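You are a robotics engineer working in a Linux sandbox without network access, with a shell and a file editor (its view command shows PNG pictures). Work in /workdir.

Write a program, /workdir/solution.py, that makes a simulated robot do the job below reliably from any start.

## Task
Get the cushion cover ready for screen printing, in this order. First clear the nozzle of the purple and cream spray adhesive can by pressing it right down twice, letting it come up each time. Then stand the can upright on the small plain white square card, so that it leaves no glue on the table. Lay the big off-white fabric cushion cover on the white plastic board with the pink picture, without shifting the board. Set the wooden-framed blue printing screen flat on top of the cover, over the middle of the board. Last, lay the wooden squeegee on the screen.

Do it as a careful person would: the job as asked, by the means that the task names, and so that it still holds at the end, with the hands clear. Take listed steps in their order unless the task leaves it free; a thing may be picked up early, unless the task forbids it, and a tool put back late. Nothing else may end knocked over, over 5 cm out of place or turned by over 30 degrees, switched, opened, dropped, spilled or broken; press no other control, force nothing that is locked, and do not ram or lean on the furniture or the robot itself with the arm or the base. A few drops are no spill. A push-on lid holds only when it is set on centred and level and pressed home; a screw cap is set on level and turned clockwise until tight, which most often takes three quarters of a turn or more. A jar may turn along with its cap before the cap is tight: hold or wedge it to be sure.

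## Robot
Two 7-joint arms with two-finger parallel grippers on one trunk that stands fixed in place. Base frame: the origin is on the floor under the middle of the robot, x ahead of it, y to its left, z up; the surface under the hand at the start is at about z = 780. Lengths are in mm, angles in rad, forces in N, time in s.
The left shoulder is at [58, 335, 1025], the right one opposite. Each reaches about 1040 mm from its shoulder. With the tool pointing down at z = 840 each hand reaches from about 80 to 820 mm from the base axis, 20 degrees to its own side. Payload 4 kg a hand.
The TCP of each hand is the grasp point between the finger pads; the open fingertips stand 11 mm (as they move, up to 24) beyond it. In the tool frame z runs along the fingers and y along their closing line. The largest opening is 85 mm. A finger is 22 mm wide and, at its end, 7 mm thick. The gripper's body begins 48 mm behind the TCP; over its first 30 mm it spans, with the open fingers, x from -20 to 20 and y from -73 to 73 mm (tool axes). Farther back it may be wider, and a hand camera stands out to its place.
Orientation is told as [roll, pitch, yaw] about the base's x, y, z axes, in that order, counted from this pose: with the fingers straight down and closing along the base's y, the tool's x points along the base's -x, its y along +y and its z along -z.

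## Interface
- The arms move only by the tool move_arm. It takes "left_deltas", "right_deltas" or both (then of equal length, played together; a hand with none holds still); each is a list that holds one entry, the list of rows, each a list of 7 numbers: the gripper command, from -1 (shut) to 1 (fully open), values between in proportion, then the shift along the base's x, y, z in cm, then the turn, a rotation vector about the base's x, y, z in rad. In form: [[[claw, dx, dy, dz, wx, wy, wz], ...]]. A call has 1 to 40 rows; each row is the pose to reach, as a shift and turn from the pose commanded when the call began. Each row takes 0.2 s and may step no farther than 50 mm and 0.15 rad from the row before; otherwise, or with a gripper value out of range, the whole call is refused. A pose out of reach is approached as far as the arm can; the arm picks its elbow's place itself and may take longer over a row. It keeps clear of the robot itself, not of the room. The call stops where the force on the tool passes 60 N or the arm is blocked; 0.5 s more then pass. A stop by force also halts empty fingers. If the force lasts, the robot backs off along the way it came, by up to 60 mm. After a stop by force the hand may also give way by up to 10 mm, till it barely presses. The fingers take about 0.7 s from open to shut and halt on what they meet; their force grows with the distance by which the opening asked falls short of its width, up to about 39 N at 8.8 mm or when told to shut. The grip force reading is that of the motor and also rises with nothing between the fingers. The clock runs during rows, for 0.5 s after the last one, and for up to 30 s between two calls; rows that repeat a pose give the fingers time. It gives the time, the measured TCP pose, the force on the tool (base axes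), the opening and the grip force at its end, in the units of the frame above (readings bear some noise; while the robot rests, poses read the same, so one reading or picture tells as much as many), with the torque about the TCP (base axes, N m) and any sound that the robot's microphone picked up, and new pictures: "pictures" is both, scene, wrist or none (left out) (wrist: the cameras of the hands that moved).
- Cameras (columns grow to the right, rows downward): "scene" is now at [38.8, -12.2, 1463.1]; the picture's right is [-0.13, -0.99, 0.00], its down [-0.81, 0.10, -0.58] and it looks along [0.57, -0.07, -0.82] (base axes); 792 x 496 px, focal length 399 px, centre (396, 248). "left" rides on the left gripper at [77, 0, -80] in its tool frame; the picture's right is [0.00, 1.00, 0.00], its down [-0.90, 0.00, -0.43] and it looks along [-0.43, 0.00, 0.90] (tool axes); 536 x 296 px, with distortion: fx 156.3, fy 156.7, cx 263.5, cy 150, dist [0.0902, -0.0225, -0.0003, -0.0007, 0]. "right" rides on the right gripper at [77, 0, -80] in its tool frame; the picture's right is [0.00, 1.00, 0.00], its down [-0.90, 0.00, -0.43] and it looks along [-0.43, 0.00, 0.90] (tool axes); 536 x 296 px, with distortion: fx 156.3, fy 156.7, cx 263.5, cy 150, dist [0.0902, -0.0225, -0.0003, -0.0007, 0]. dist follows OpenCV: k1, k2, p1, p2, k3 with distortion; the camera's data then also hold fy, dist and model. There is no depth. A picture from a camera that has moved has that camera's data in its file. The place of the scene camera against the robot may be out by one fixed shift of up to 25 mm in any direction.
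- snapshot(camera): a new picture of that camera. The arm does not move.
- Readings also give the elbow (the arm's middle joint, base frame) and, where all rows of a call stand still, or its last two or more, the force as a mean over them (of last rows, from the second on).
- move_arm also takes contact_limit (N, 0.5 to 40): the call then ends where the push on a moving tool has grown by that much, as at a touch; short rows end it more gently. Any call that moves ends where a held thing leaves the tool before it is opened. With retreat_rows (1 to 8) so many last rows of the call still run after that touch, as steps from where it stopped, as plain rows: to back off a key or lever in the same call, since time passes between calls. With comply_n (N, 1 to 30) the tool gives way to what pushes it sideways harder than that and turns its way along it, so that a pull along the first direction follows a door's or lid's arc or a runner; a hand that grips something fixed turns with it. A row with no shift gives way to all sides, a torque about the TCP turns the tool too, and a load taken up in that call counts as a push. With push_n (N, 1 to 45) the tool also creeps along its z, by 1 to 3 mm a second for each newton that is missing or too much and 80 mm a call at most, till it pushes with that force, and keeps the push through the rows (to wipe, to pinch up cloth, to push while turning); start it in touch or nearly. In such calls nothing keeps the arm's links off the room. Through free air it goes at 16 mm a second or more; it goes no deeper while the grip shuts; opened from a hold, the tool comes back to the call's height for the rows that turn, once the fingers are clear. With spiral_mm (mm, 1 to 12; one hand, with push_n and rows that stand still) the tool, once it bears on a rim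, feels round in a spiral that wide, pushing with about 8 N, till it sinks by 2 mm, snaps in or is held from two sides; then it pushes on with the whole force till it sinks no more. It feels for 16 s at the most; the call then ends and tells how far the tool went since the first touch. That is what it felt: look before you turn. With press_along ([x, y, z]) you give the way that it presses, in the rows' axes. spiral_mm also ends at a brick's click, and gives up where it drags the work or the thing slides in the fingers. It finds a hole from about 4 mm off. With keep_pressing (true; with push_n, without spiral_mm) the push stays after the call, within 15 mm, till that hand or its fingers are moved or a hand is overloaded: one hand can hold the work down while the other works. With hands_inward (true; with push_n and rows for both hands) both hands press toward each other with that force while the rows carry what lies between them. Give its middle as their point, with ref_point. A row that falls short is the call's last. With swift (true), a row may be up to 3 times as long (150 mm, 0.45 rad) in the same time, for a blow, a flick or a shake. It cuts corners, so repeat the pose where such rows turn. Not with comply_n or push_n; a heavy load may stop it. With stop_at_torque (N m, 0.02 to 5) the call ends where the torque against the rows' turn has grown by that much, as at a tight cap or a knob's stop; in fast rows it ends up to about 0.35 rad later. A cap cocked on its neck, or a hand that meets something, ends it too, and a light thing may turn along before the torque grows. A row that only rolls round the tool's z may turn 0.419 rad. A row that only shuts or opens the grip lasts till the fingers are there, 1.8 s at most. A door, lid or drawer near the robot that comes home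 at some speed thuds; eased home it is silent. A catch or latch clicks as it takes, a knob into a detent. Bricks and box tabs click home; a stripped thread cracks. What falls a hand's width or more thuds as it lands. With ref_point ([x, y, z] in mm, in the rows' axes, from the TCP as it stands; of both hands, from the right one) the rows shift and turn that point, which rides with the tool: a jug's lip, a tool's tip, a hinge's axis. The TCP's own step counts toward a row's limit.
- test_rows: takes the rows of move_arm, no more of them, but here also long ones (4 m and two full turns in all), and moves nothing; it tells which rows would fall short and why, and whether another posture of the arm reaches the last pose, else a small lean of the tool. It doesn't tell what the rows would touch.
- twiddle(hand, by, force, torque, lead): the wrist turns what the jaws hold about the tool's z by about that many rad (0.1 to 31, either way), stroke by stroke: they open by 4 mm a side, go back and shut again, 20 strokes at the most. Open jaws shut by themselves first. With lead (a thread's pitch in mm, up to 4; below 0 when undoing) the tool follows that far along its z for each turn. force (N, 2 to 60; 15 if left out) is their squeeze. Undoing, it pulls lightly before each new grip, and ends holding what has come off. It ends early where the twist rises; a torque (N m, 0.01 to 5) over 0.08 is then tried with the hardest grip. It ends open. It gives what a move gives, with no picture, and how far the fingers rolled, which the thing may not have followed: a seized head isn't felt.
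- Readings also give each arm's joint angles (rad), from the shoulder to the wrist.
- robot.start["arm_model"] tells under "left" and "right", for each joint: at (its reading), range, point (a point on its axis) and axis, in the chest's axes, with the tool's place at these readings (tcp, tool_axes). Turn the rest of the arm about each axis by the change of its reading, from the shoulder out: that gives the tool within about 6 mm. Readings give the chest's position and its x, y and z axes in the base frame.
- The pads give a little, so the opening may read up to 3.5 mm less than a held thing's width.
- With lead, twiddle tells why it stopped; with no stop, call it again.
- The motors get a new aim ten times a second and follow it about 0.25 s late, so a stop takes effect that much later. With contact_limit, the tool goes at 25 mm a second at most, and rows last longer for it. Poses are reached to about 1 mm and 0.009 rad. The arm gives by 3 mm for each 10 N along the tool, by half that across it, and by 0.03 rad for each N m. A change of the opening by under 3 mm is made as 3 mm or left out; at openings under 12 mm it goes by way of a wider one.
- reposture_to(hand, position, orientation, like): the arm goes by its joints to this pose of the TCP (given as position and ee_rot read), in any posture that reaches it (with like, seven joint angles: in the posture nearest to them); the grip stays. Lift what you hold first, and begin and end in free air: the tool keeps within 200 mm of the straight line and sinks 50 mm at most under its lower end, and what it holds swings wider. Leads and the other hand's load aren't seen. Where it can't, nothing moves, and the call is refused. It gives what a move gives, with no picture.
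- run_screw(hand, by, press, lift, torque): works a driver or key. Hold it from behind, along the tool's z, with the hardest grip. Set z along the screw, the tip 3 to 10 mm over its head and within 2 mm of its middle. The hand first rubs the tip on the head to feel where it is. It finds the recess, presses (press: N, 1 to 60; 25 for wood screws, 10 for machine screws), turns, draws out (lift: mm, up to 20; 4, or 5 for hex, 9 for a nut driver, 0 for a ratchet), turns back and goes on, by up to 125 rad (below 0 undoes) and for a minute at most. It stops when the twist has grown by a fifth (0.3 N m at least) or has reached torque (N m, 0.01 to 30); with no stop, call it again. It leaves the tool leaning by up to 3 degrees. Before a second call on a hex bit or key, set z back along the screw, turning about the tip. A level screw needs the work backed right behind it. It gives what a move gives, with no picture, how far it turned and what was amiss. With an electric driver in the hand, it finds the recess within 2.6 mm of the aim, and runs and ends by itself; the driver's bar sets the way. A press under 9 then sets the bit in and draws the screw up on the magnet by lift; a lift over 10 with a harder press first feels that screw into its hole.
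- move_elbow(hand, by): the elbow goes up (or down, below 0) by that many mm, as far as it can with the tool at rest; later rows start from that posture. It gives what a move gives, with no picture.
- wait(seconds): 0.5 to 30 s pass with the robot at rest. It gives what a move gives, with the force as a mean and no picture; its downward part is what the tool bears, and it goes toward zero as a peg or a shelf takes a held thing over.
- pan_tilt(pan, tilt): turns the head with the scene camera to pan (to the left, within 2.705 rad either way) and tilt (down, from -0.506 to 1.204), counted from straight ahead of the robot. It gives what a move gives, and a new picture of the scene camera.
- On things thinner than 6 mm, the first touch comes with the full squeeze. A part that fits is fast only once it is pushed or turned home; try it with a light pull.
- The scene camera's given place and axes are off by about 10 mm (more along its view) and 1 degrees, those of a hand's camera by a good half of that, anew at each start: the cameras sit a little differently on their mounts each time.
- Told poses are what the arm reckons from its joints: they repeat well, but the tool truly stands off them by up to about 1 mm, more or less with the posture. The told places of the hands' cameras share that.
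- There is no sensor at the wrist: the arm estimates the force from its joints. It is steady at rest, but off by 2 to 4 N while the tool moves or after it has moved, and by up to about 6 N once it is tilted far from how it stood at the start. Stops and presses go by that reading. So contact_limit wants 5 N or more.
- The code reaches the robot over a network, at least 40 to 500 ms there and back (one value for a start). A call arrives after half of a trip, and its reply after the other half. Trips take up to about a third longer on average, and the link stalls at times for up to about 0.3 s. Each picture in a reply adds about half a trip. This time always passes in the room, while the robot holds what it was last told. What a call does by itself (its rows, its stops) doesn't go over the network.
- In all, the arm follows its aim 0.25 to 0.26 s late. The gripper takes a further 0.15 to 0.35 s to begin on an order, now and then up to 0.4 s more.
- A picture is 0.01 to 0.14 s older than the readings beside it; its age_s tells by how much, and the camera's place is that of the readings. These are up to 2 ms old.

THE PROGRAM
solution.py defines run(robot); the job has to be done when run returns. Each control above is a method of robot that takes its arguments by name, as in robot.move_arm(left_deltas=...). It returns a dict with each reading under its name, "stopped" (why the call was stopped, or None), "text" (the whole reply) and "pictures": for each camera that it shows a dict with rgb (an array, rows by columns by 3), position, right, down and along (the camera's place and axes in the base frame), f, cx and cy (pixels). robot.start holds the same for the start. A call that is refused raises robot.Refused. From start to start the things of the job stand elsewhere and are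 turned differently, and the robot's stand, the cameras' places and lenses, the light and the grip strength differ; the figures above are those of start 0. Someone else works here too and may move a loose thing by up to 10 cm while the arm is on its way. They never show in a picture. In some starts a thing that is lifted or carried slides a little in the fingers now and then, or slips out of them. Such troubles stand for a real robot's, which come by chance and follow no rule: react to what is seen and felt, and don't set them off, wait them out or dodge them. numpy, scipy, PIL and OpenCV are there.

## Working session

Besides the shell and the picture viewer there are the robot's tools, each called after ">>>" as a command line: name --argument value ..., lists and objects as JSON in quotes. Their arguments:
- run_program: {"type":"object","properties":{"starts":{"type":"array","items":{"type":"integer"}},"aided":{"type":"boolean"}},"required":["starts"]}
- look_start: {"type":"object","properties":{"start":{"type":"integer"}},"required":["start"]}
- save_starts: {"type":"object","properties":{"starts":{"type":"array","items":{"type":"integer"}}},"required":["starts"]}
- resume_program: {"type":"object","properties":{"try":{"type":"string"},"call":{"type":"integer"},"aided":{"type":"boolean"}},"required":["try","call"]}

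Start 0 reads:
time_s: 0.0
left_position: [405.1, 218.2, 1176.6]
left_ee_rot: [0.0, -0.002, 0.0]
left_contact_force: [0.0, 0.0, 0.0]
left_wrist_torque: [0.0, 0.0, 0.0]
left_width: 85.2
left_finger_force: 0.1
left_joint angles: [-0.384, 0.204, -0.897, 1.288, 0.162, 1.721, 2.662]
left_elbow: [132.1, 367.1, 1438.0]
right_position: [366.3, -85.8, 1176.0]
right_ee_rot: [0.0, 0.002, -0.002]
right_contact_force: [0.0, 0.0, 0.0]
right_wrist_torque: [0.0, 0.0, 0.0]
right_width: 85.2
right_finger_force: 0.2
right_joint angles: [0.632, 0.195, -0.051, 1.222, 0.009, 1.724, 2.461]
right_elbow: [129.1, -286.0, 1438.0]
chest position: [0.1, 0.2, 1025.0]
chest axes: [[1.0, 0.0, 0.0], [0.0, 1.0, 0.0], [0.0, 0.0, 1.0]]
head pan, tilt: [-0.127, 0.955]
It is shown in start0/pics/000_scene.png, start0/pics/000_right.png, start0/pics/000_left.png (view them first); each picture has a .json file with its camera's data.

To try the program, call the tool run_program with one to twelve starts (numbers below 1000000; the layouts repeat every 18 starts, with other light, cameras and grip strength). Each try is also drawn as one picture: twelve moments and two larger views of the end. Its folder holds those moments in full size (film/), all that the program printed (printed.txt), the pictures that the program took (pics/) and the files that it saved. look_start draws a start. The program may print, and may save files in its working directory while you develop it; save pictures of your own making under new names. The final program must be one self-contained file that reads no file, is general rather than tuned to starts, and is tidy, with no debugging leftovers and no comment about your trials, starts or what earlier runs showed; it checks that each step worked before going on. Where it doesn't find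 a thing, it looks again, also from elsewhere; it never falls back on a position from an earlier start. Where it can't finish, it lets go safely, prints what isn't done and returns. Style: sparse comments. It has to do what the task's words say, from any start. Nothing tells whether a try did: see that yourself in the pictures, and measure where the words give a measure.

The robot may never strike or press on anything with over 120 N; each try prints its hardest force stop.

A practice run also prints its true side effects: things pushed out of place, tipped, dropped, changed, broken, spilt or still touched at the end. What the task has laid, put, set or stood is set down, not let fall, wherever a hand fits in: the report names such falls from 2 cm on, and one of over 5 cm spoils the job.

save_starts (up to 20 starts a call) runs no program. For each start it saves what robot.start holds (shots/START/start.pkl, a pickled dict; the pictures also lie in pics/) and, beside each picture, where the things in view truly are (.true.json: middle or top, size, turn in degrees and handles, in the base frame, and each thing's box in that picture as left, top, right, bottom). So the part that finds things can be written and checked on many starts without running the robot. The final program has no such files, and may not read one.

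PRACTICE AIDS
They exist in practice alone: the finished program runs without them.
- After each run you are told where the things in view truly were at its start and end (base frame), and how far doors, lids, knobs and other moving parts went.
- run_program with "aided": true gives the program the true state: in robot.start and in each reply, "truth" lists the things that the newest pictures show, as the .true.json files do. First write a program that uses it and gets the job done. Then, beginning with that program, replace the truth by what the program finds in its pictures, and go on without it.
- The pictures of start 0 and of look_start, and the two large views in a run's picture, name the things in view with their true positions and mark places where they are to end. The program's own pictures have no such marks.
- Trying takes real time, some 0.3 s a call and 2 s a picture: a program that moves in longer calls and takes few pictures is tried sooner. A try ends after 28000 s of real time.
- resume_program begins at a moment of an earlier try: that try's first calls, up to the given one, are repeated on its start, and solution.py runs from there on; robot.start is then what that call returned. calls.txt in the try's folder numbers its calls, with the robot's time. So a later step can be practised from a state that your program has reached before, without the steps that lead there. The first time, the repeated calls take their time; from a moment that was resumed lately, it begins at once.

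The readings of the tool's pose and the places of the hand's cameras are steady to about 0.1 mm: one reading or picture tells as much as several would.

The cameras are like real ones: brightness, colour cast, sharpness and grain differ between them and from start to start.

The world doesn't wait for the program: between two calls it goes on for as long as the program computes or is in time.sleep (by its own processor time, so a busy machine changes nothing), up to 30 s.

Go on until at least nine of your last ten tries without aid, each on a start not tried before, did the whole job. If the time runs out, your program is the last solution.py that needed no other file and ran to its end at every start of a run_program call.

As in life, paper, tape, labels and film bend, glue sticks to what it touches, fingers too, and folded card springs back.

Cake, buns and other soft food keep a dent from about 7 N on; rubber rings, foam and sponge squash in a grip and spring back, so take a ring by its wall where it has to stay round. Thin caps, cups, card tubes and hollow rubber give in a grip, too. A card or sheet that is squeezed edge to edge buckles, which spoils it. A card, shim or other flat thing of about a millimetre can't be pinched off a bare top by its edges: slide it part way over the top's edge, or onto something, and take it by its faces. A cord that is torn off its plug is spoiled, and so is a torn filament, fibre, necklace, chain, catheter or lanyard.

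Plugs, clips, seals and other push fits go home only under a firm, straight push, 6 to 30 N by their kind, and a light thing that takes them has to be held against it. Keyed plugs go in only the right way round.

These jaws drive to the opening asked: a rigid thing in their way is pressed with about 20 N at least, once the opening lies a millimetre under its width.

```bash
cd /workdir; ls -laR . | head -50; cat start0/pics/*.json; nproc; free -g; python3 -c "import numpy, scipy, cv2, PIL; print(numpy.__version__, scipy.__version__, cv2.__version__, PIL.__version__)"; pip list 2>/dev/null | head -80
```

```text
.:
total 16
drwxr-xr-x  4 agent agent 4096 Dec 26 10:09 .
drwxr-xr-x 22 root  root  4096 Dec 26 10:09 ..
drwxr-xr-x  2 agent agent 4096 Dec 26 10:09 pics
drwxr-xr-x  3 agent agent 4096 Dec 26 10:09 start0

./pics:
total 8
drwxr-xr-x 2 agent agent 4096 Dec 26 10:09 .
drwxr-xr-x 4 agent agent 4096 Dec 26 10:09 ..

./start0:
total 12
drwxr-xr-x 3 agent agent 4096 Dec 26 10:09 .
drwxr-xr-x 4 agent agent 4096 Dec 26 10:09 ..
drwxr-xr-x 2 agent agent 4096 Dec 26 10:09 pics

./start0/pics:
total 1188
drwxr-xr-x 2 agent agent   4096 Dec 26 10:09 .
drwxr-xr-x 3 agent agent   4096 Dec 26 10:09 ..
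-rw-r--r-- 1 agent agent    273 Jan  1  1970 000_left.json
-rw-r--r-- 1 agent agent 259802 Jan  1  1970 000_left.png
-rw-r--r-- 1 agent agent    270 Jan  1  1970 000_right.json
-rw-r--r-- 1 agent agent 248550 Jan  1  1970 000_right.png
-rw-r--r-- 1 agent agent    194 Jan  1  1970 000_scene.json
-rw-r--r-- 1 agent agent 682287 Jan  1  1970 000_scene.png
{"position": [327.4, 218.1, 1256.0], "right": [-0.0028, 1.0, 0.0004], "down": [0.9024, 0.0024, 0.4309], "along": [0.4309, 0.0016, -0.9024], "f": 156.3, "cx": 263.5, "cy": 150.0, "fy": 156.7, "dist": [0.0902, -0.0225, -0.0003, -0.0007, 0], "model": "radial", "age_s": 0.042}{"position": [289.9, -85.6, 1256.0], "right": [-0.001, 1.0, 0.0008], "down": [0.903, 0.0005, 0.4297], "along": [0.4297, 0.0011, -0.903], "f": 156.3, "cx": 263.5, "cy": 150.0, "fy": 156.7, "dist": [0.0902, -0.0225, -0.0003, -0.0007, 0], "model": "radial", "age_s": 0.016}{"position": [38.8, -12.2, 1463.1], "right": [-0.1275, -0.9918, 0.0], "down": [-0.8094, 0.1041, -0.578], "along": [0.5733, -0.0737, -0.816], "f": 399.4, "cx": 396.0, "cy": 248.0, "age_s": 0.039}2
               total        used        free      shared  buff/cache   available
Mem:               3           0           3           0           0           3
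Swap:              0           0           0
2.3.5 1.16.1 4.12.0 12.3.0
```

View /workdir/start0/pics/000_scene.png

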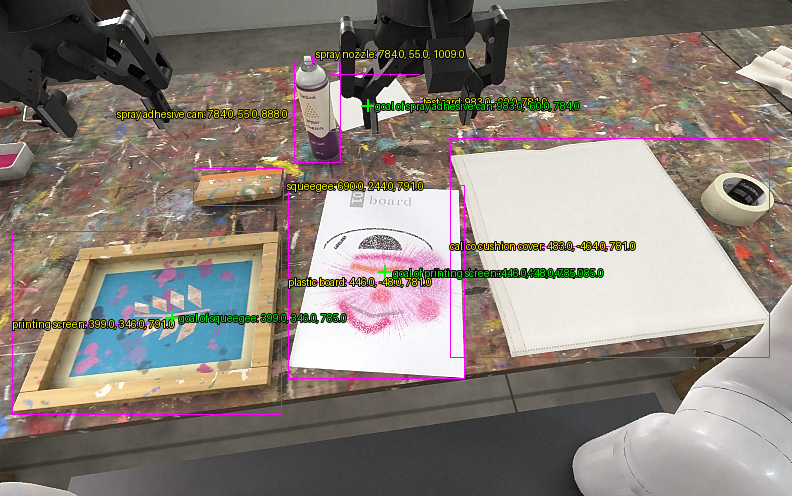

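View /workdir/start0/pics/000_right.png

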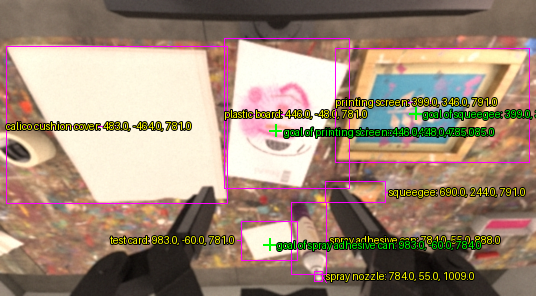

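View /workdir/start0/pics/000_left.png

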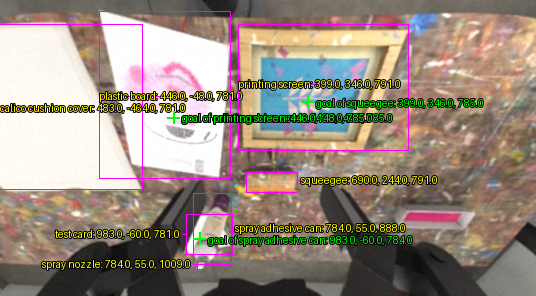

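>>> save_starts --starts '[0,1,2,3,4,5,6,7,8,9,10,11,12,13,14,15,16,17]'

```text
shots/0: start.pkl, pics/000_scene.true.json, pics/000_right.true.json, pics/000_left.true.json
shots/1: start.pkl, pics/000_scene.true.json, pics/000_right.true.json, pics/000_left.true.json
shots/2: start.pkl, pics/000_scene.true.json, pics/000_right.true.json, pics/000_left.true.json
shots/3: start.pkl, pics/000_scene.true.json, pics/000_right.true.json, pics/000_left.true.json
shots/4: start.pkl, pics/000_scene.true.json, pics/000_right.true.json, pics/000_left.true.json
shots/5: start.pkl, pics/000_scene.true.json, pics/000_right.true.json, pics/000_left.true.json
shots/6: start.pkl, pics/000_scene.true.json, pics/000_right.true.json, pics/000_left.true.json
shots/7: start.pkl, pics/000_scene.true.json, pics/000_right.true.json, pics/000_left.true.json
shots/8: start.pkl, pics/000_scene.true.json, pics/000_right.true.json, pics/000_left.true.json
shots/9: start.pkl, pics/000_scene.true.json, pics/000_right.true.json, pics/000_left.true.json
shots/10: start.pkl, pics/000_scene.true.json, pics/000_right.true.json, pics/000_left.true.json
shots/11: start.pkl, pics/000_scene.true.json, pics/000_right.true.json, pics/000_left.true.json
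shots/12: start.pkl, pics/000_scene.true.json, pics/000_right.true.json, pics/000_left.true.json
shots/13: start.pkl, pics/000_scene.true.json, pics/000_right.true.json, pics/000_left.true.json
shots/14: start.pkl, pics/000_scene.true.json, pics/000_right.true.json, pics/000_left.true.json
shots/15: start.pkl, pics/000_scene.true.json, pics/000_right.true.json, pics/000_left.true.json
shots/16: start.pkl, pics/000_scene.true.json, pics/000_right.true.json, pics/000_left.true.json
shots/17: start.pkl, pics/000_scene.true.json, pics/000_right.true.json, pics/000_left.true.json
```

```bash
cd /workdir; ls shots/0 shots/0/pics; cat shots/0/pics/000_scene.true.json; echo; python3 -c "
import pickle
d=pickle.load(open('shots/0/start.pkl','rb'))
for k,v in d.items():
    if k=='pictures':
        for c,p in v.items(): print(c,{a:(b.shape if hasattr(b,'shape') else b) for a,b in p.items()})
    else: print(k,':',v)
"
```

```text
shots/0:
pics
start.pkl

shots/0/pics:
000_left.json
000_left.png
000_left.true.json
000_right.json
000_right.png
000_right.true.json
000_scene.json
000_scene.png
000_scene.true.json
{"time_s": 0.0, "things": [{"name": "spray nozzle", "centre": [784.0, 55.0, 1009.0], "handles": [[784.0, 55.0, 1016.0]], "moves": "slides", "axis": [0.0, 0.0, -1.0], "now": -0.0, "shut_open": [0.0, 3.0], "box": [303, 55, 312, 65]}, {"name": "spray adhesive can", "centre": [784.0, 55.0, 888.0], "size": [65.0, 65.0, 217.0], "yaw": -113.0, "tilt": 0, "foot_top_z": [780.0, 997.0], "box": [294, 61, 340, 162]}, {"name": "test card", "centre": [983.0, -60.0, 781.0], "size": [210.0, 210.0, 2.0], "yaw": 106.0, "tilt": 0, "foot_top_z": [780.0, 781.0], "box": [329, 74, 419, 131]}, {"name": "calico cushion cover", "centre": [483.0, -464.0, 781.0], "corners": [[240.0, -233.0, 782.0], [239.0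, -700.0, 782.0], [726.0, -703.0, 782.0], [727.0, -233.0, 781.0]], "top_z": 786.0, "own_corners": [[726.0, -703.0, 782.0], [727.0, -233.0, 781.0], [240.0, -233.0, 782.0], [239.0, -700.0, 782.0]], "lies_open": 1.0, "box": [450, 138, 769, 357]}, {"name": "plastic board", "centre": [446.0, -48.0, 781.0], "size": [287.0, 408.0, 2.0], "yaw": -101.0, "tilt": 0, "foot_top_z": [780.0, 782.0], "box": [288, 185, 464, 378]}, {"name": "printing screen", "centre": [399.0, 346.0, 791.0], "size": [300.0, 380.0, 22.0], "yaw": -1.0, "tilt": 0, "foot_top_z": [780.0, 802.0], "box": [12, 231, 281, 414]}, {"name": "squeegee", "centre": [690.0, 244.0, 791.0], "size": [180.0, 26.0, 92.0], "yaw": 90.0, "tilt": 81, "foot_top_z": [771.0, 810.0], "box": [193, 168, 283, 205]}]}
stopped : None
text : time_s: 0.0
left_position: [405.1, 218.2, 1176.6]
left_ee_rot: [0.0, -0.002, 0.0]
left_contact_force: [0.0, 0.0, 0.0]
left_wrist_torque: [0.0, 0.0, 0.0]
left_width: 85.2
left_finger_force: 0.1
left_joint angles: [-0.384, 0.204, -0.897, 1.288, 0.162, 1.721, 2.662]
left_elbow: [132.1, 367.1, 1438.0]
right_position: [366.3, -85.8, 1176.0]
right_ee_rot: [0.0, 0.002, -0.002]
right_contact_force: [0.0, 0.0, 0.0]
right_wrist_torque: [0.0, 0.0, 0.0]
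right_width: 85.2
right_finger_force: 0.2
right_joint angles: [0.632, 0.195, -0.051, 1.222, 0.009, 1.724, 2.461]
right_elbow: [129.1, -286.0, 1438.0]
chest position: [0.1, 0.2, 1025.0]
chest axes: [[1.0, 0.0, 0.0], [0.0, 1.0, 0.0], [0.0, 0.0, 1.0]]
head pan, tilt: [-0.127, 0.955]
time_s : 0.0
left_position : [405.1, 218.2, 1176.6]
left_ee_rot : [0.0, -0.002, 0.0]
left_contact_force : [0.0, 0.0, 0.0]
left_wrist_torque : [0.0, 0.0, 0.0]
left_width : 85.2
left_finger_force : 0.1
left_joint angles : [-0.384, 0.204, -0.897, 1.288, 0.162, 1.721, 2.662]
left_elbow : [132.1, 367.1, 1438.0]
right_position : [366.3, -85.8, 1176.0]
right_ee_rot : [0.0, 0.002, -0.002]
right_contact_force : [0.0, 0.0, 0.0]
right_wrist_torque : [0.0, 0.0, 0.0]
right_width : 85.2
right_finger_force : 0.2
right_joint angles : [0.632, 0.195, -0.051, 1.222, 0.009, 1.724, 2.461]
right_elbow : [129.1, -286.0, 1438.0]
chest position : [0.1, 0.2, 1025.0]
chest axes : [[1.0, 0.0, 0.0], [0.0, 1.0, 0.0], [0.0, 0.0, 1.0]]
head pan, tilt : [-0.127, 0.955]
scene {'position': (3,), 'right': (3,), 'down': (3,), 'along': (3,), 'f': 399.4, 'cx': 396.0, 'cy': 248.0, 'age_s': 0.039, 'rgb': (496, 792, 3)}
right {'position': (3,), 'right': (3,), 'down': (3,), 'along': (3,), 'f': 156.3, 'cx': 263.5, 'cy': 150.0, 'fy': 156.7, 'dist': (5,), 'model': 'radial', 'age_s': 0.016, 'rgb': (296, 536, 3)}
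left {'position': (3,), 'right': (3,), 'down': (3,), 'along': (3,), 'f': 156.3, 'cx': 263.5, 'cy': 150.0, 'fy': 156.7, 'dist': (5,), 'model': 'radial', 'age_s': 0.042, 'rgb': (296, 536, 3)}
arm_model : {'left': {'at': [-0.38327, 0.20508, -0.89745, 1.28858, 0.16162, 1.72107, 2.66215], 'range': [[-3.05433, 3.05433], [-2.19911, 2.19911], [-3.05433, 3.05433], [0.03491, 2.53073], [-3.05433, 3.05433], [-2.04204, 2.04204], [-3.05433, 3.05433]], 'point': [[60.0, 330.0, -128.4], [58.0, 335.0, 0.0], [95.3, 356.9, 206.0], [132.0, 367.4, 413.0], [311.8, 266.9, 445.4], [404.7, 218.5, 461.3], [404.7, 218.2, 293.9]], 'axis': [[0.0, 0.0, -1.0], [-0.374, 0.9274, 0.0], [0.1888, 0.0761, 0.9791], [0.4766, 0.8646, -0.1591], [0.8773, -0.4558, 0.1507], [0.461, 0.8874, 0.0], [0.0009, -0.0005, -1.0]], 'slides': [False, False, False, False, False, False, False], 'tcp': [404.9, 218.2, 151.8], 'tool_axes': [[-1.0, -0.0003, -0.0009], [-0.0003, 1.0, -0.0005], [0.0009, -0.0005, -1.0]]}, 'right': {'at': [0.63163, 0.196, -0.05009, 1.22173, 0.0096, 1.72508, 2.46109], 'range': [[-3.05433, 3.05433], [-2.19911, 2.19911], [-3.05433, 3.05433], [0.03491, 2.53073], [-3.05433, 3.05433], [-2.04204, 2.04204], [-3.05433, 3.05433]], 'point': [[60.0, -330.0, -128.4], [63.2, -334.3, 0.0], [100.0, -315.3, 206.4], [129.1, -286.1, 412.8], [285.3, -151.8, 444.7], [366.7, -85.9, 460.8], [366.4, -85.8, 293.4]], 'axis': [[0.0, 0.0, 1.0], [-0.5905, 0.8071, 0.0], [-0.1572, -0.115, -0.9809], [-0.6293, 0.7771, 0.0097], [-0.769, -0.6208, -0.1527], [-0.6282, 0.7781, 0.0003], [0.0009, 0.0003, 1.0]], 'slides': [False, False, False, False, False, False, False], 'tcp': [366.3, -85.9, 151.3], 'tool_axes': [[-1.0, 0.0012, 0.0009], [0.0012, 1.0, -0.0003], [-0.0009, -0.0003, -1.0]]}}
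```

```bash
cd /workdir; mkdir -p view; python3 -c "
from PIL import Image, ImageDraw
import pickle
for g in range(3):
    M=Image.new('RGB',(792*2,496*3))
    for i in range(6):
        s=g*6+i
        d=pickle.load(open(f'shots/{s}/start.pkl','rb'))
        im=Image.fromarray(d['pictures']['scene']['rgb'])
        ImageDraw.Draw(im).text((5,5),str(s),fill=(255,255,0),font_size=24)
        M.paste(im,((i%2)*792,(i//2)*496))
    M.save(f'view/m{g}.png')
"
```

```text
(no output)
```

View /workdir/view/m0.png

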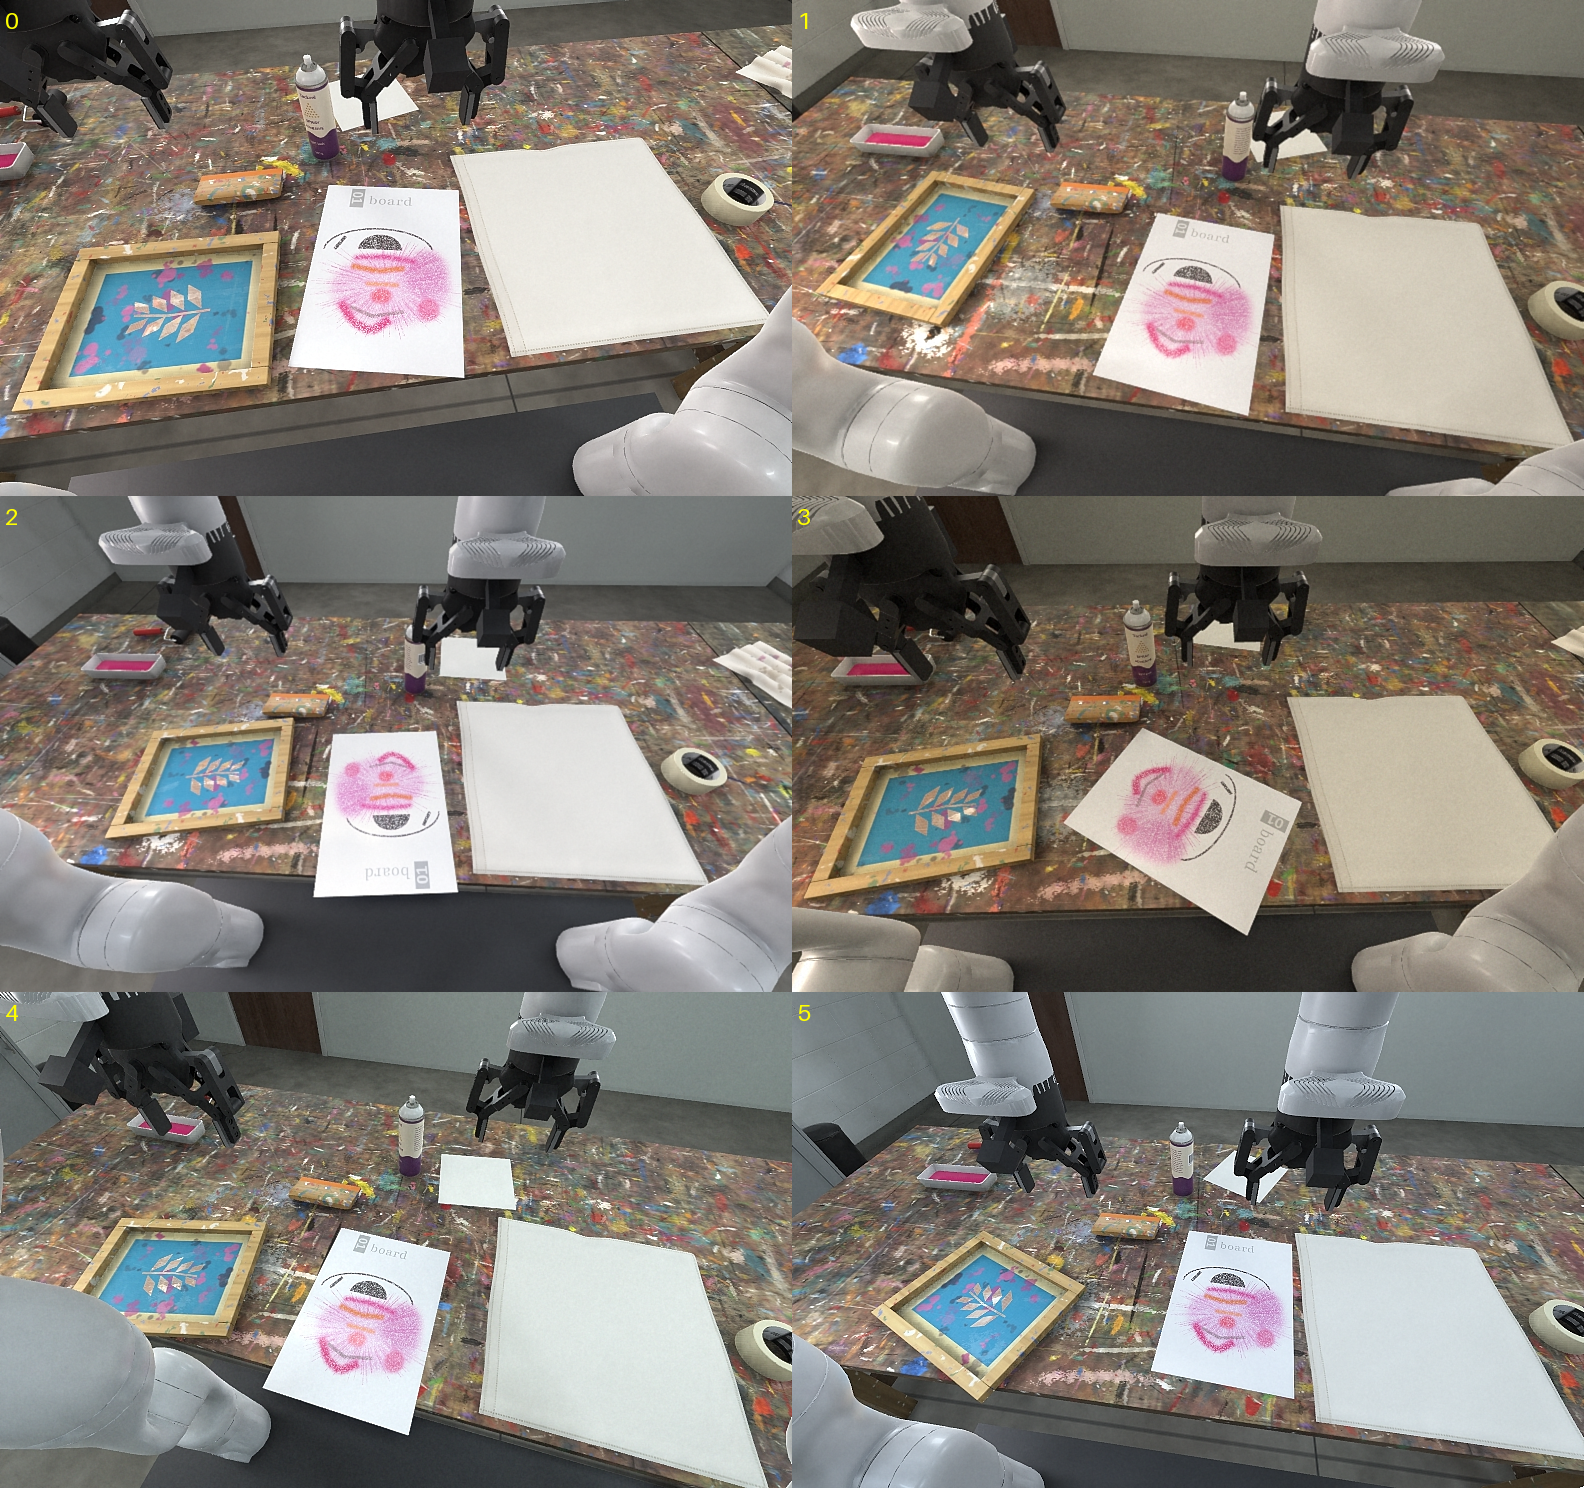

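View /workdir/view/m1.png

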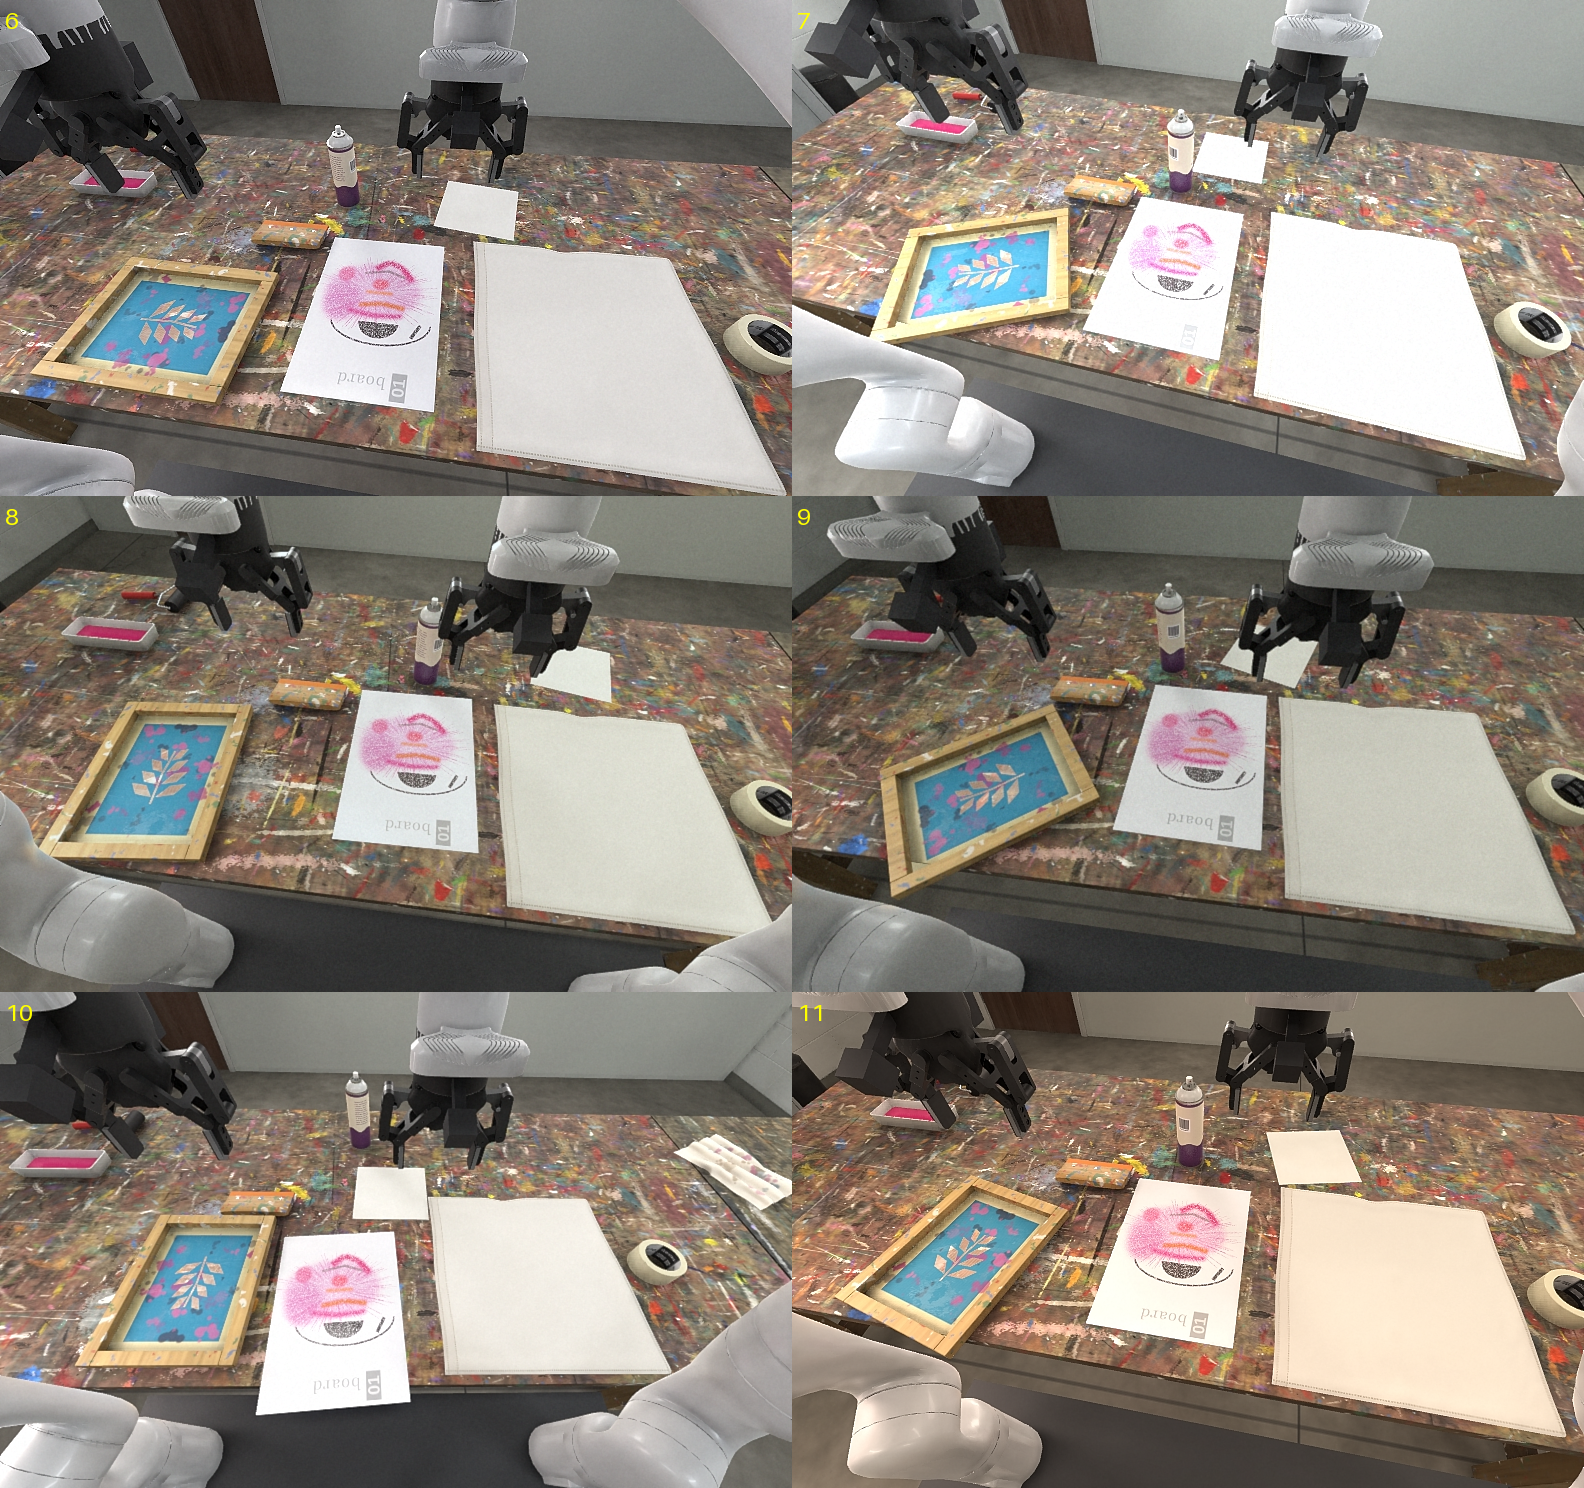

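View /workdir/view/m2.png

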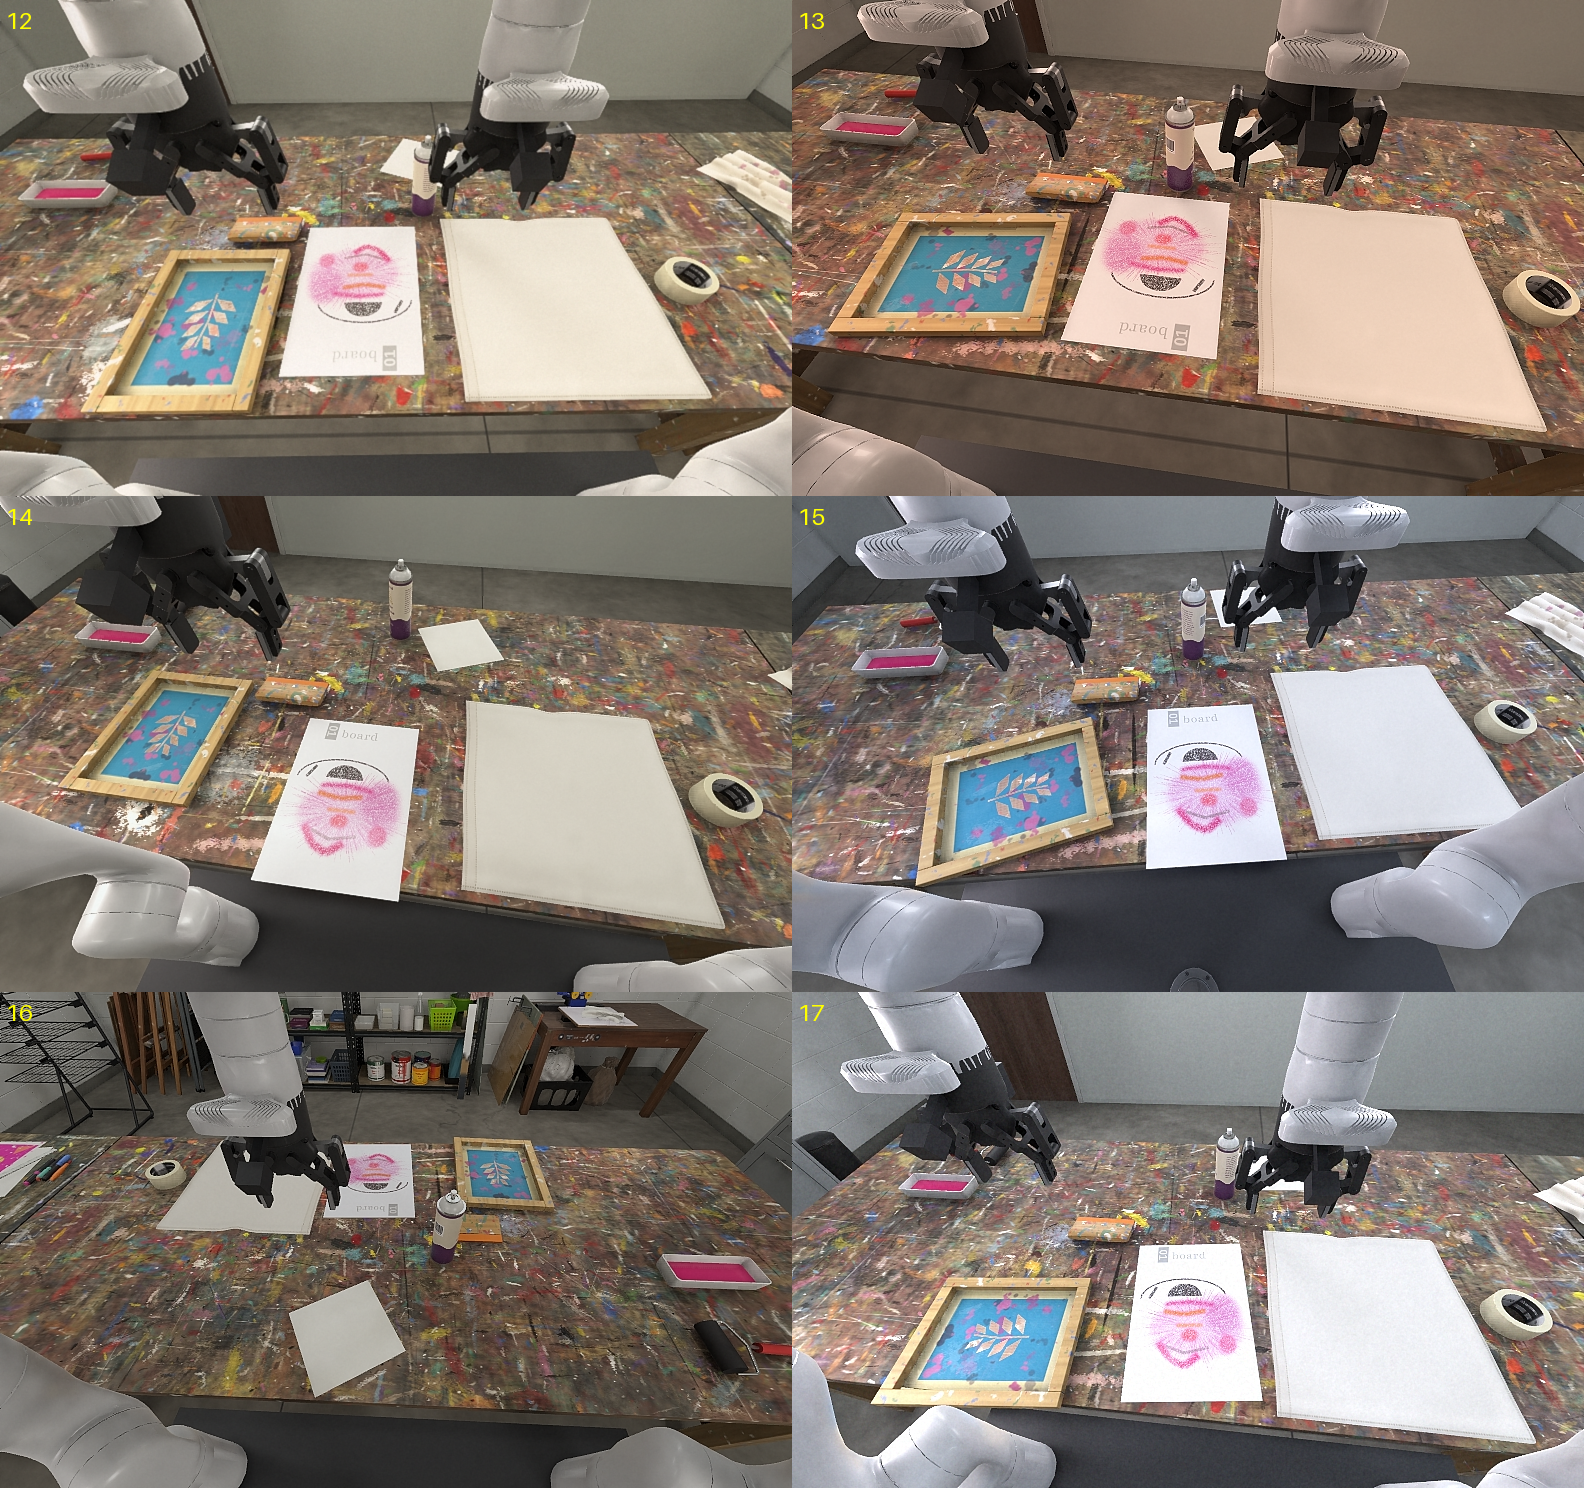

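```bash
cd /workdir; cat > tab.py <<'E'
import json,pickle,sys
for s in map(int,sys.argv[1:]):
    T={}
    for c in ('scene','left','right'):
        for t in json.load(open(f'shots/{s}/pics/000_{c}.true.json'))['things']: T.setdefault(t['name'],t)
    d=pickle.load(open(f'shots/{s}/start.pkl','rb'))
    f=lambda v:'('+','.join('%d'%x for x in v)+')'
    o=[f'{s}:']
    for n,k in (('can','spray adhesive can'),('card','test card'),('board','plastic board'),('scr','printing screen'),('sq','squeegee')):
        t=T.get(k)
        o.append(f"{n}{f(t['centre'])}y{t['yaw']:.0f}"+(f"t{t['tilt']}{f(t['size'])}" if n in('sq',) else '')+(f(t['size']) if n in ('can','card','board','scr') else '') if t else n+' none')
    t=T.get('calico cushion cover')
    o.append('cov'+''.join(f(c[:2]) for c in t['own_corners']))
    o.append('L'+f(d['left_position'])+'R'+f(d['right_position'])+str(d['head pan, tilt']))
    print(' '.join(o))
E
python3 tab.py $(seq 0 17)
```

```text
0: can(784,55,888)y-113(65,65,217) card(983,-60,781)y106(210,210,2) board(446,-48,781)y-101(287,408,2) scr(399,346,791)y-1(300,380,22) sq(690,244,791)y90t81(180,26,92) cov(726,-703)(727,-233)(240,-233)(239,-700) L(405,218,1176)R(366,-85,1176)[-0.127, 0.955]
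1: can(777,-10,888)y164(65,65,217) card(970,-135,781)y21(210,210,2) board(395,49,781)y-97(287,408,2) scr(466,659,791)y83(300,380,22) sq(640,344,791)y90t81(180,26,92) cov(676,-603)(677,-133)(190,-133)(189,-600) L(369,273,1176)R(365,-87,1176)[0.131, 0.946]
2: can(733,-6,888)y80(65,65,217) card(887,-199,781)y-4(210,210,2) board(346,60,781)y94(287,408,2) scr(400,500,791)y-171(300,380,22) sq(640,344,791)y90t81(180,26,92) cov(676,-603)(677,-133)(190,-133)(189,-600) L(390,241,1176)R(370,-65,1176)[0.038, 0.948]
3: can(750,95,888)y-80(65,65,217) card(993,-157,781)y-12(210,210,2) board(353,-7,781)y149(287,408,2) scr(374,494,791)y-171(300,380,22) sq(640,194,791)y90t81(180,26,92) cov(676,-753)(677,-283)(190,-283)(189,-750) L(313,208,1212)R(370,-59,1177)[-0.024, 0.948]
4: can(797,188,888)y-154(65,65,217) card(805,-9,781)y-82(210,210,2) board(331,171,781)y-91(287,408,2) scr(306,647,791)y-168(300,380,22) sq(640,394,791)y90t81(180,26,92) cov(676,-553)(677,-83)(191,-83)(189,-550) L(306,342,1228)R(459,-29,1176)[0.243, 0.934]
5: can(874,157,888)y114(65,65,217) card(987,-42,781)y-118(210,210,2) board(488,-16,781)y-94(287,408,2) scr(400,568,791)y-23(300,380,22) sq(690,294,791)y90t81(180,26,92) cov(726,-653)(727,-183)(241,-183)(239,-650) L(383,253,1176)R(371,-59,1197)[0.136, 0.833]
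6: can(850,275,888)y119(65,65,217) card(862,-97,781)y-99(210,210,2) board(496,134,781)y90(287,408,2) scr(403,565,791)y179(300,380,22) sq(690,394,791)y90t81(180,26,92) cov(726,-553)(727,-83)(241,-83)(239,-550) L(333,317,1222)R(459,-2,1176)[0.127, 0.846]
7: can(768,181,888)y19(65,65,217) card(943,56,781)y-1(210,210,2) board(496,134,781)y90(287,408,2) scr(378,553,791)y25(300,380,22) sq(690,394,791)y90t81(180,26,92) cov(726,-553)(727,-83)(241,-83)(239,-550) L(333,316,1233)R(458,-35,1177)[0.223, 0.895]
8: can(751,1,888)y90(65,65,217) card(850,-409,781)y-12(210,210,2) board(481,14,781)y91(287,408,2) scr(371,547,791)y-84(300,380,22) sq(640,294,791)y90t81(180,26,92) cov(676,-653)(677,-183)(190,-183)(189,-650) L(399,226,1176)R(369,-73,1176)[0.096, 0.953]
9: can(814,149,888)y68(65,65,217) card(900,-113,781)y-21(210,210,2) board(529,46,781)y88(287,408,2) scr(389,475,791)y38(300,380,22) sq(690,344,791)y90t81(180,26,92) cov(726,-603)(727,-133)(240,-133)(239,-600) L(372,269,1176)R(367,-80,1176)[0.113, 0.922]
10: can(920,75,888)y165(65,65,217) card(698,-25,781)y0(210,210,2) board(336,96,781)y94(287,408,2) scr(396,434,791)y90(300,380,22) sq(640,344,791)y90t81(180,26,92) cov(676,-603)(677,-133)(190,-133)(189,-600) L(317,201,1230)R(368,-79,1176)[-0.005, 0.955]
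11: can(790,160,888)y30(65,65,217) card(860,-159,781)y12(210,210,2) board(496,134,781)y90(287,408,2) scr(400,599,791)y-104(300,380,22) sq(690,394,791)y90t81(180,26,92) cov(726,-553)(727,-83)(241,-83)(239,-550) L(339,310,1205)R(459,-10,1176)[0.168, 0.93]
12: can(767,-87,888)y163(65,65,217) card(1009,-97,781)y-24(210,210,2) board(496,84,781)y90(287,408,2) scr(416,413,791)y90(300,380,22) sq(690,344,791)y90t81(180,26,92) cov(726,-603)(727,-133)(240,-133)(239,-600) L(330,180,1199)R(358,-115,1175)[-0.038, 0.864]
13: can(803,121,888)y6(65,65,217) card(1007,-10,781)y-156(210,210,2) board(546,134,781)y90(287,408,2) scr(467,519,791)y-172(300,380,22) sq(740,394,791)y90t81(180,26,92) cov(776,-553)(777,-83)(291,-83)(289,-550) L(386,248,1176)R(372,-52,1176)[0.117, 0.885]
14: can(938,134,888)y-154(65,65,217) card(919,-56,781)y-68(210,210,2) board(356,177,781)y-90(287,408,2) scr(464,663,791)y90(300,380,22) sq(640,394,791)y90t81(180,26,92) cov(676,-553)(677,-83)(191,-83)(189,-550) L(296,232,1230)R(379,-472,1177)[0.134, 0.951]
15: can(776,-62,888)y99(65,65,217) card(1009,-262,781)y-86(210,210,2) board(361,-64,781)y-90(287,408,2) scr(346,371,791)y-166(300,380,22) sq(640,194,791)y90t81(180,26,92) cov(676,-753)(677,-283)(191,-283)(189,-750) L(338,164,1176)R(351,-133,1176)[-0.068, 1.014]
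16: can(561,-107,888)y-6(65,65,217) card(328,132,781)y30(210,210,2) board(905,121,781)y93(287,408,2) scr(947,-326,791)y88(300,380,22) sq(660,-194,791)y-90t81(180,26,92) cov(624,753)(623,283)(1110,283)(1111,750) L(346,147,1176)R(302,-582,1176)[0.04, 0.871]
17: can(830,-15,888)y172(65,65,217) card(966,-178,781)y4(210,210,2) board(404,57,781)y-84(287,408,2) scr(297,498,791)y4(300,380,22) sq(640,344,791)y90t81(180,26,92) cov(676,-603)(677,-133)(190,-133)(189,-600) L(363,281,1213)R(366,-86,1176)[0.11, 0.86]
```

```bash
cd /workdir; mkdir -p dev; cat > dev/lib0.py <<'E'
import time
import numpy as np
import cv2
from scipy.spatial.transform import Rotation as Rot

np.set_printoptions(precision=2, suppress=True, linewidth=200)
DOWN = np.diag([-1.0, 1.0, -1.0])
UP = np.array([0.0, 0.0, 1.0])
HANDS = ("left", "right")

def rv(v): return Rot.from_rotvec(v).as_matrix()
def logm(R): return Rot.from_matrix(R).as_rotvec()
def unit(v):
    v = np.asarray(v, float); return v / np.linalg.norm(v)
def ori(yaw=0, lean=0, roll=0):
    """tool leaning toward heading yaw, rolled about own z"""
    return rv([0, 0, yaw]) @ rv([0, -lean, 0]) @ rv([0, 0, roll]) @ DOWN

class Bot:
    def __init__(self, robot):
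        self.r = robot
        self.last = robot.start
        self.cmd = {h: self.pose(h) for h in HANDS}
        self.claw = {h: (1.0 if self.last[h+'_width'] > 80 else -1.0) for h in HANDS}
    def pose(self, h):
        d = self.last
        return np.array(d[h + "_position"], float), Rot.from_euler("xyz", d[h + "_ee_rot"]).as_matrix() @ DOWN
    def sync(self):
        self.cmd = {h: self.pose(h) for h in HANDS}
    def show(self, tag=''):
        d = self.last
        for h in HANDS:
            p, R = self.pose(h)
            print(tag, 't=%.1f' % d['time_s'], h, p, 'err', p - self.cmd[h][0], '%.3f' % np.linalg.norm(logm(R @ self.cmd[h][1].T)), 'F', d[h + '_contact_force'], 'T', d[h+'_wrist_torque'], 'w', d[h + '_width'], d[h + '_finger_force'], 'q', np.array(d[h + '_joint angles']), d['stopped'] or '')
    def play(self, paths, pictures=None, **kw):
        n = max(len(v) for v in paths.values())
        paths = {h: v + [v[-1]] * (n - len(v)) for h, v in paths.items()}
        for i in range(0, n, 40):
            a = {}
            for h, v in paths.items():
                p0, R0 = self.cmd[h]
                a[h + "_deltas"] = [[[float(c), *map(float, (p - p0) / 10), *map(float, logm(R @ R0.T))] for p, R, c in v[i:i + 40]]]
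            if pictures and i + 40 >= n: a['pictures'] = pictures
            self.last = self.r.move_arm(**a, **kw)
            for h, v in paths.items():
                p, R, c = v[min(i + 39, n - 1)]
                self.cmd[h] = (p, R); self.claw[h] = c
            if self.last["stopped"]:
                print('STOP', self.last['stopped'])
                for h in paths: self.cmd[h] = self.pose(h)
                break
            if 'push_n' in kw:
                for h in paths: self.cmd[h] = self.pose(h)
        return self.last
    def go(self, step=40.0, turn=0.12, hold=0, **kw):
        goals = {h: kw.pop(h) for h in HANDS if h in kw}
        goals = {h: (g if isinstance(g, list) else [g]) for h, g in goals.items()}
        paths = {h: [] for h in goals}
        at = {h: (*self.cmd[h], self.claw[h]) for h in goals}
        for k in range(max(len(g) for g in goals.values())):
            to = {}
            n = 1
            for h, g in goals.items():
                w = tuple(g[min(k, len(g) - 1)]) + (None, None)
                to[h] = tuple(at[h][i] if w[i] is None else (np.array(w[i], float) if i < 2 else w[i]) for i in range(3))
                n = max(n, int(np.ceil(np.linalg.norm(to[h][0] - at[h][0]) / step)), int(np.ceil(np.linalg.norm(logm(to[h][1] @ at[h][1].T)) / turn)))
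            for h in goals:
                w = logm(to[h][1] @ at[h][1].T)
                for i in range(1, n + 1):
                    s = i / n
                    paths[h].append((at[h][0] + s * (to[h][0] - at[h][0]), rv(s * w) @ at[h][1], to[h][2]))
            at = to
        for h in goals: paths[h] += [paths[h][-1]] * hold
        return self.play(paths, **kw)
    def grip(self, **kw):
        return self.go(**{h: (None, None, c) for h, c in kw.items()})
    def truth(self, cam='scene'):
        self.last = self.r.snapshot(camera=cam)
        return {t['name']: t for t in things(self.last)}

def things(d):
    t = d['truth']
    if isinstance(t, dict) and 'things' in t: return t['things']
    if isinstance(t, dict): return [x for v in t.values() for x in (v['things'] if isinstance(v, dict) else v)]
    return t
E
cat > dev/e1.py <<'E'
def run(robot):
    b = Bot(robot)
    print(robot.start['truth'])
    print([a for a in dir(robot) if not a.startswith('_')])
    t0=time.time()
    b.go(left=([600, 244, 920], ori()), right=([620,-460,900], ori()), pictures='both'); b.show()
    print(b.last['text']); print(b.last.keys())
    b.go(left=([690, 200, 900], ori(np.pi/2*-1)), right=([300,-260,860], ori()), pictures='both'); b.show()
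    print(robot.test_rows(left_deltas=[[[1,30,0,0,0,0,0]]]))
    b.go(left=([400, 480, 880], ori()), right=([560,-160,1000], ori(0.7,1.2)), pictures='both'); b.show()
    r=robot.pan_tilt(pan=0,tilt=0.9); print(r['text'])
    print(time.time()-t0)
E
cat > mk.sh <<'E'
#!/bin/bash
cat "$@" > /workdir/solution.py
E
chmod +x mk.sh; ./mk.sh dev/lib0.py dev/e1.py
```

```text
(no output)
```

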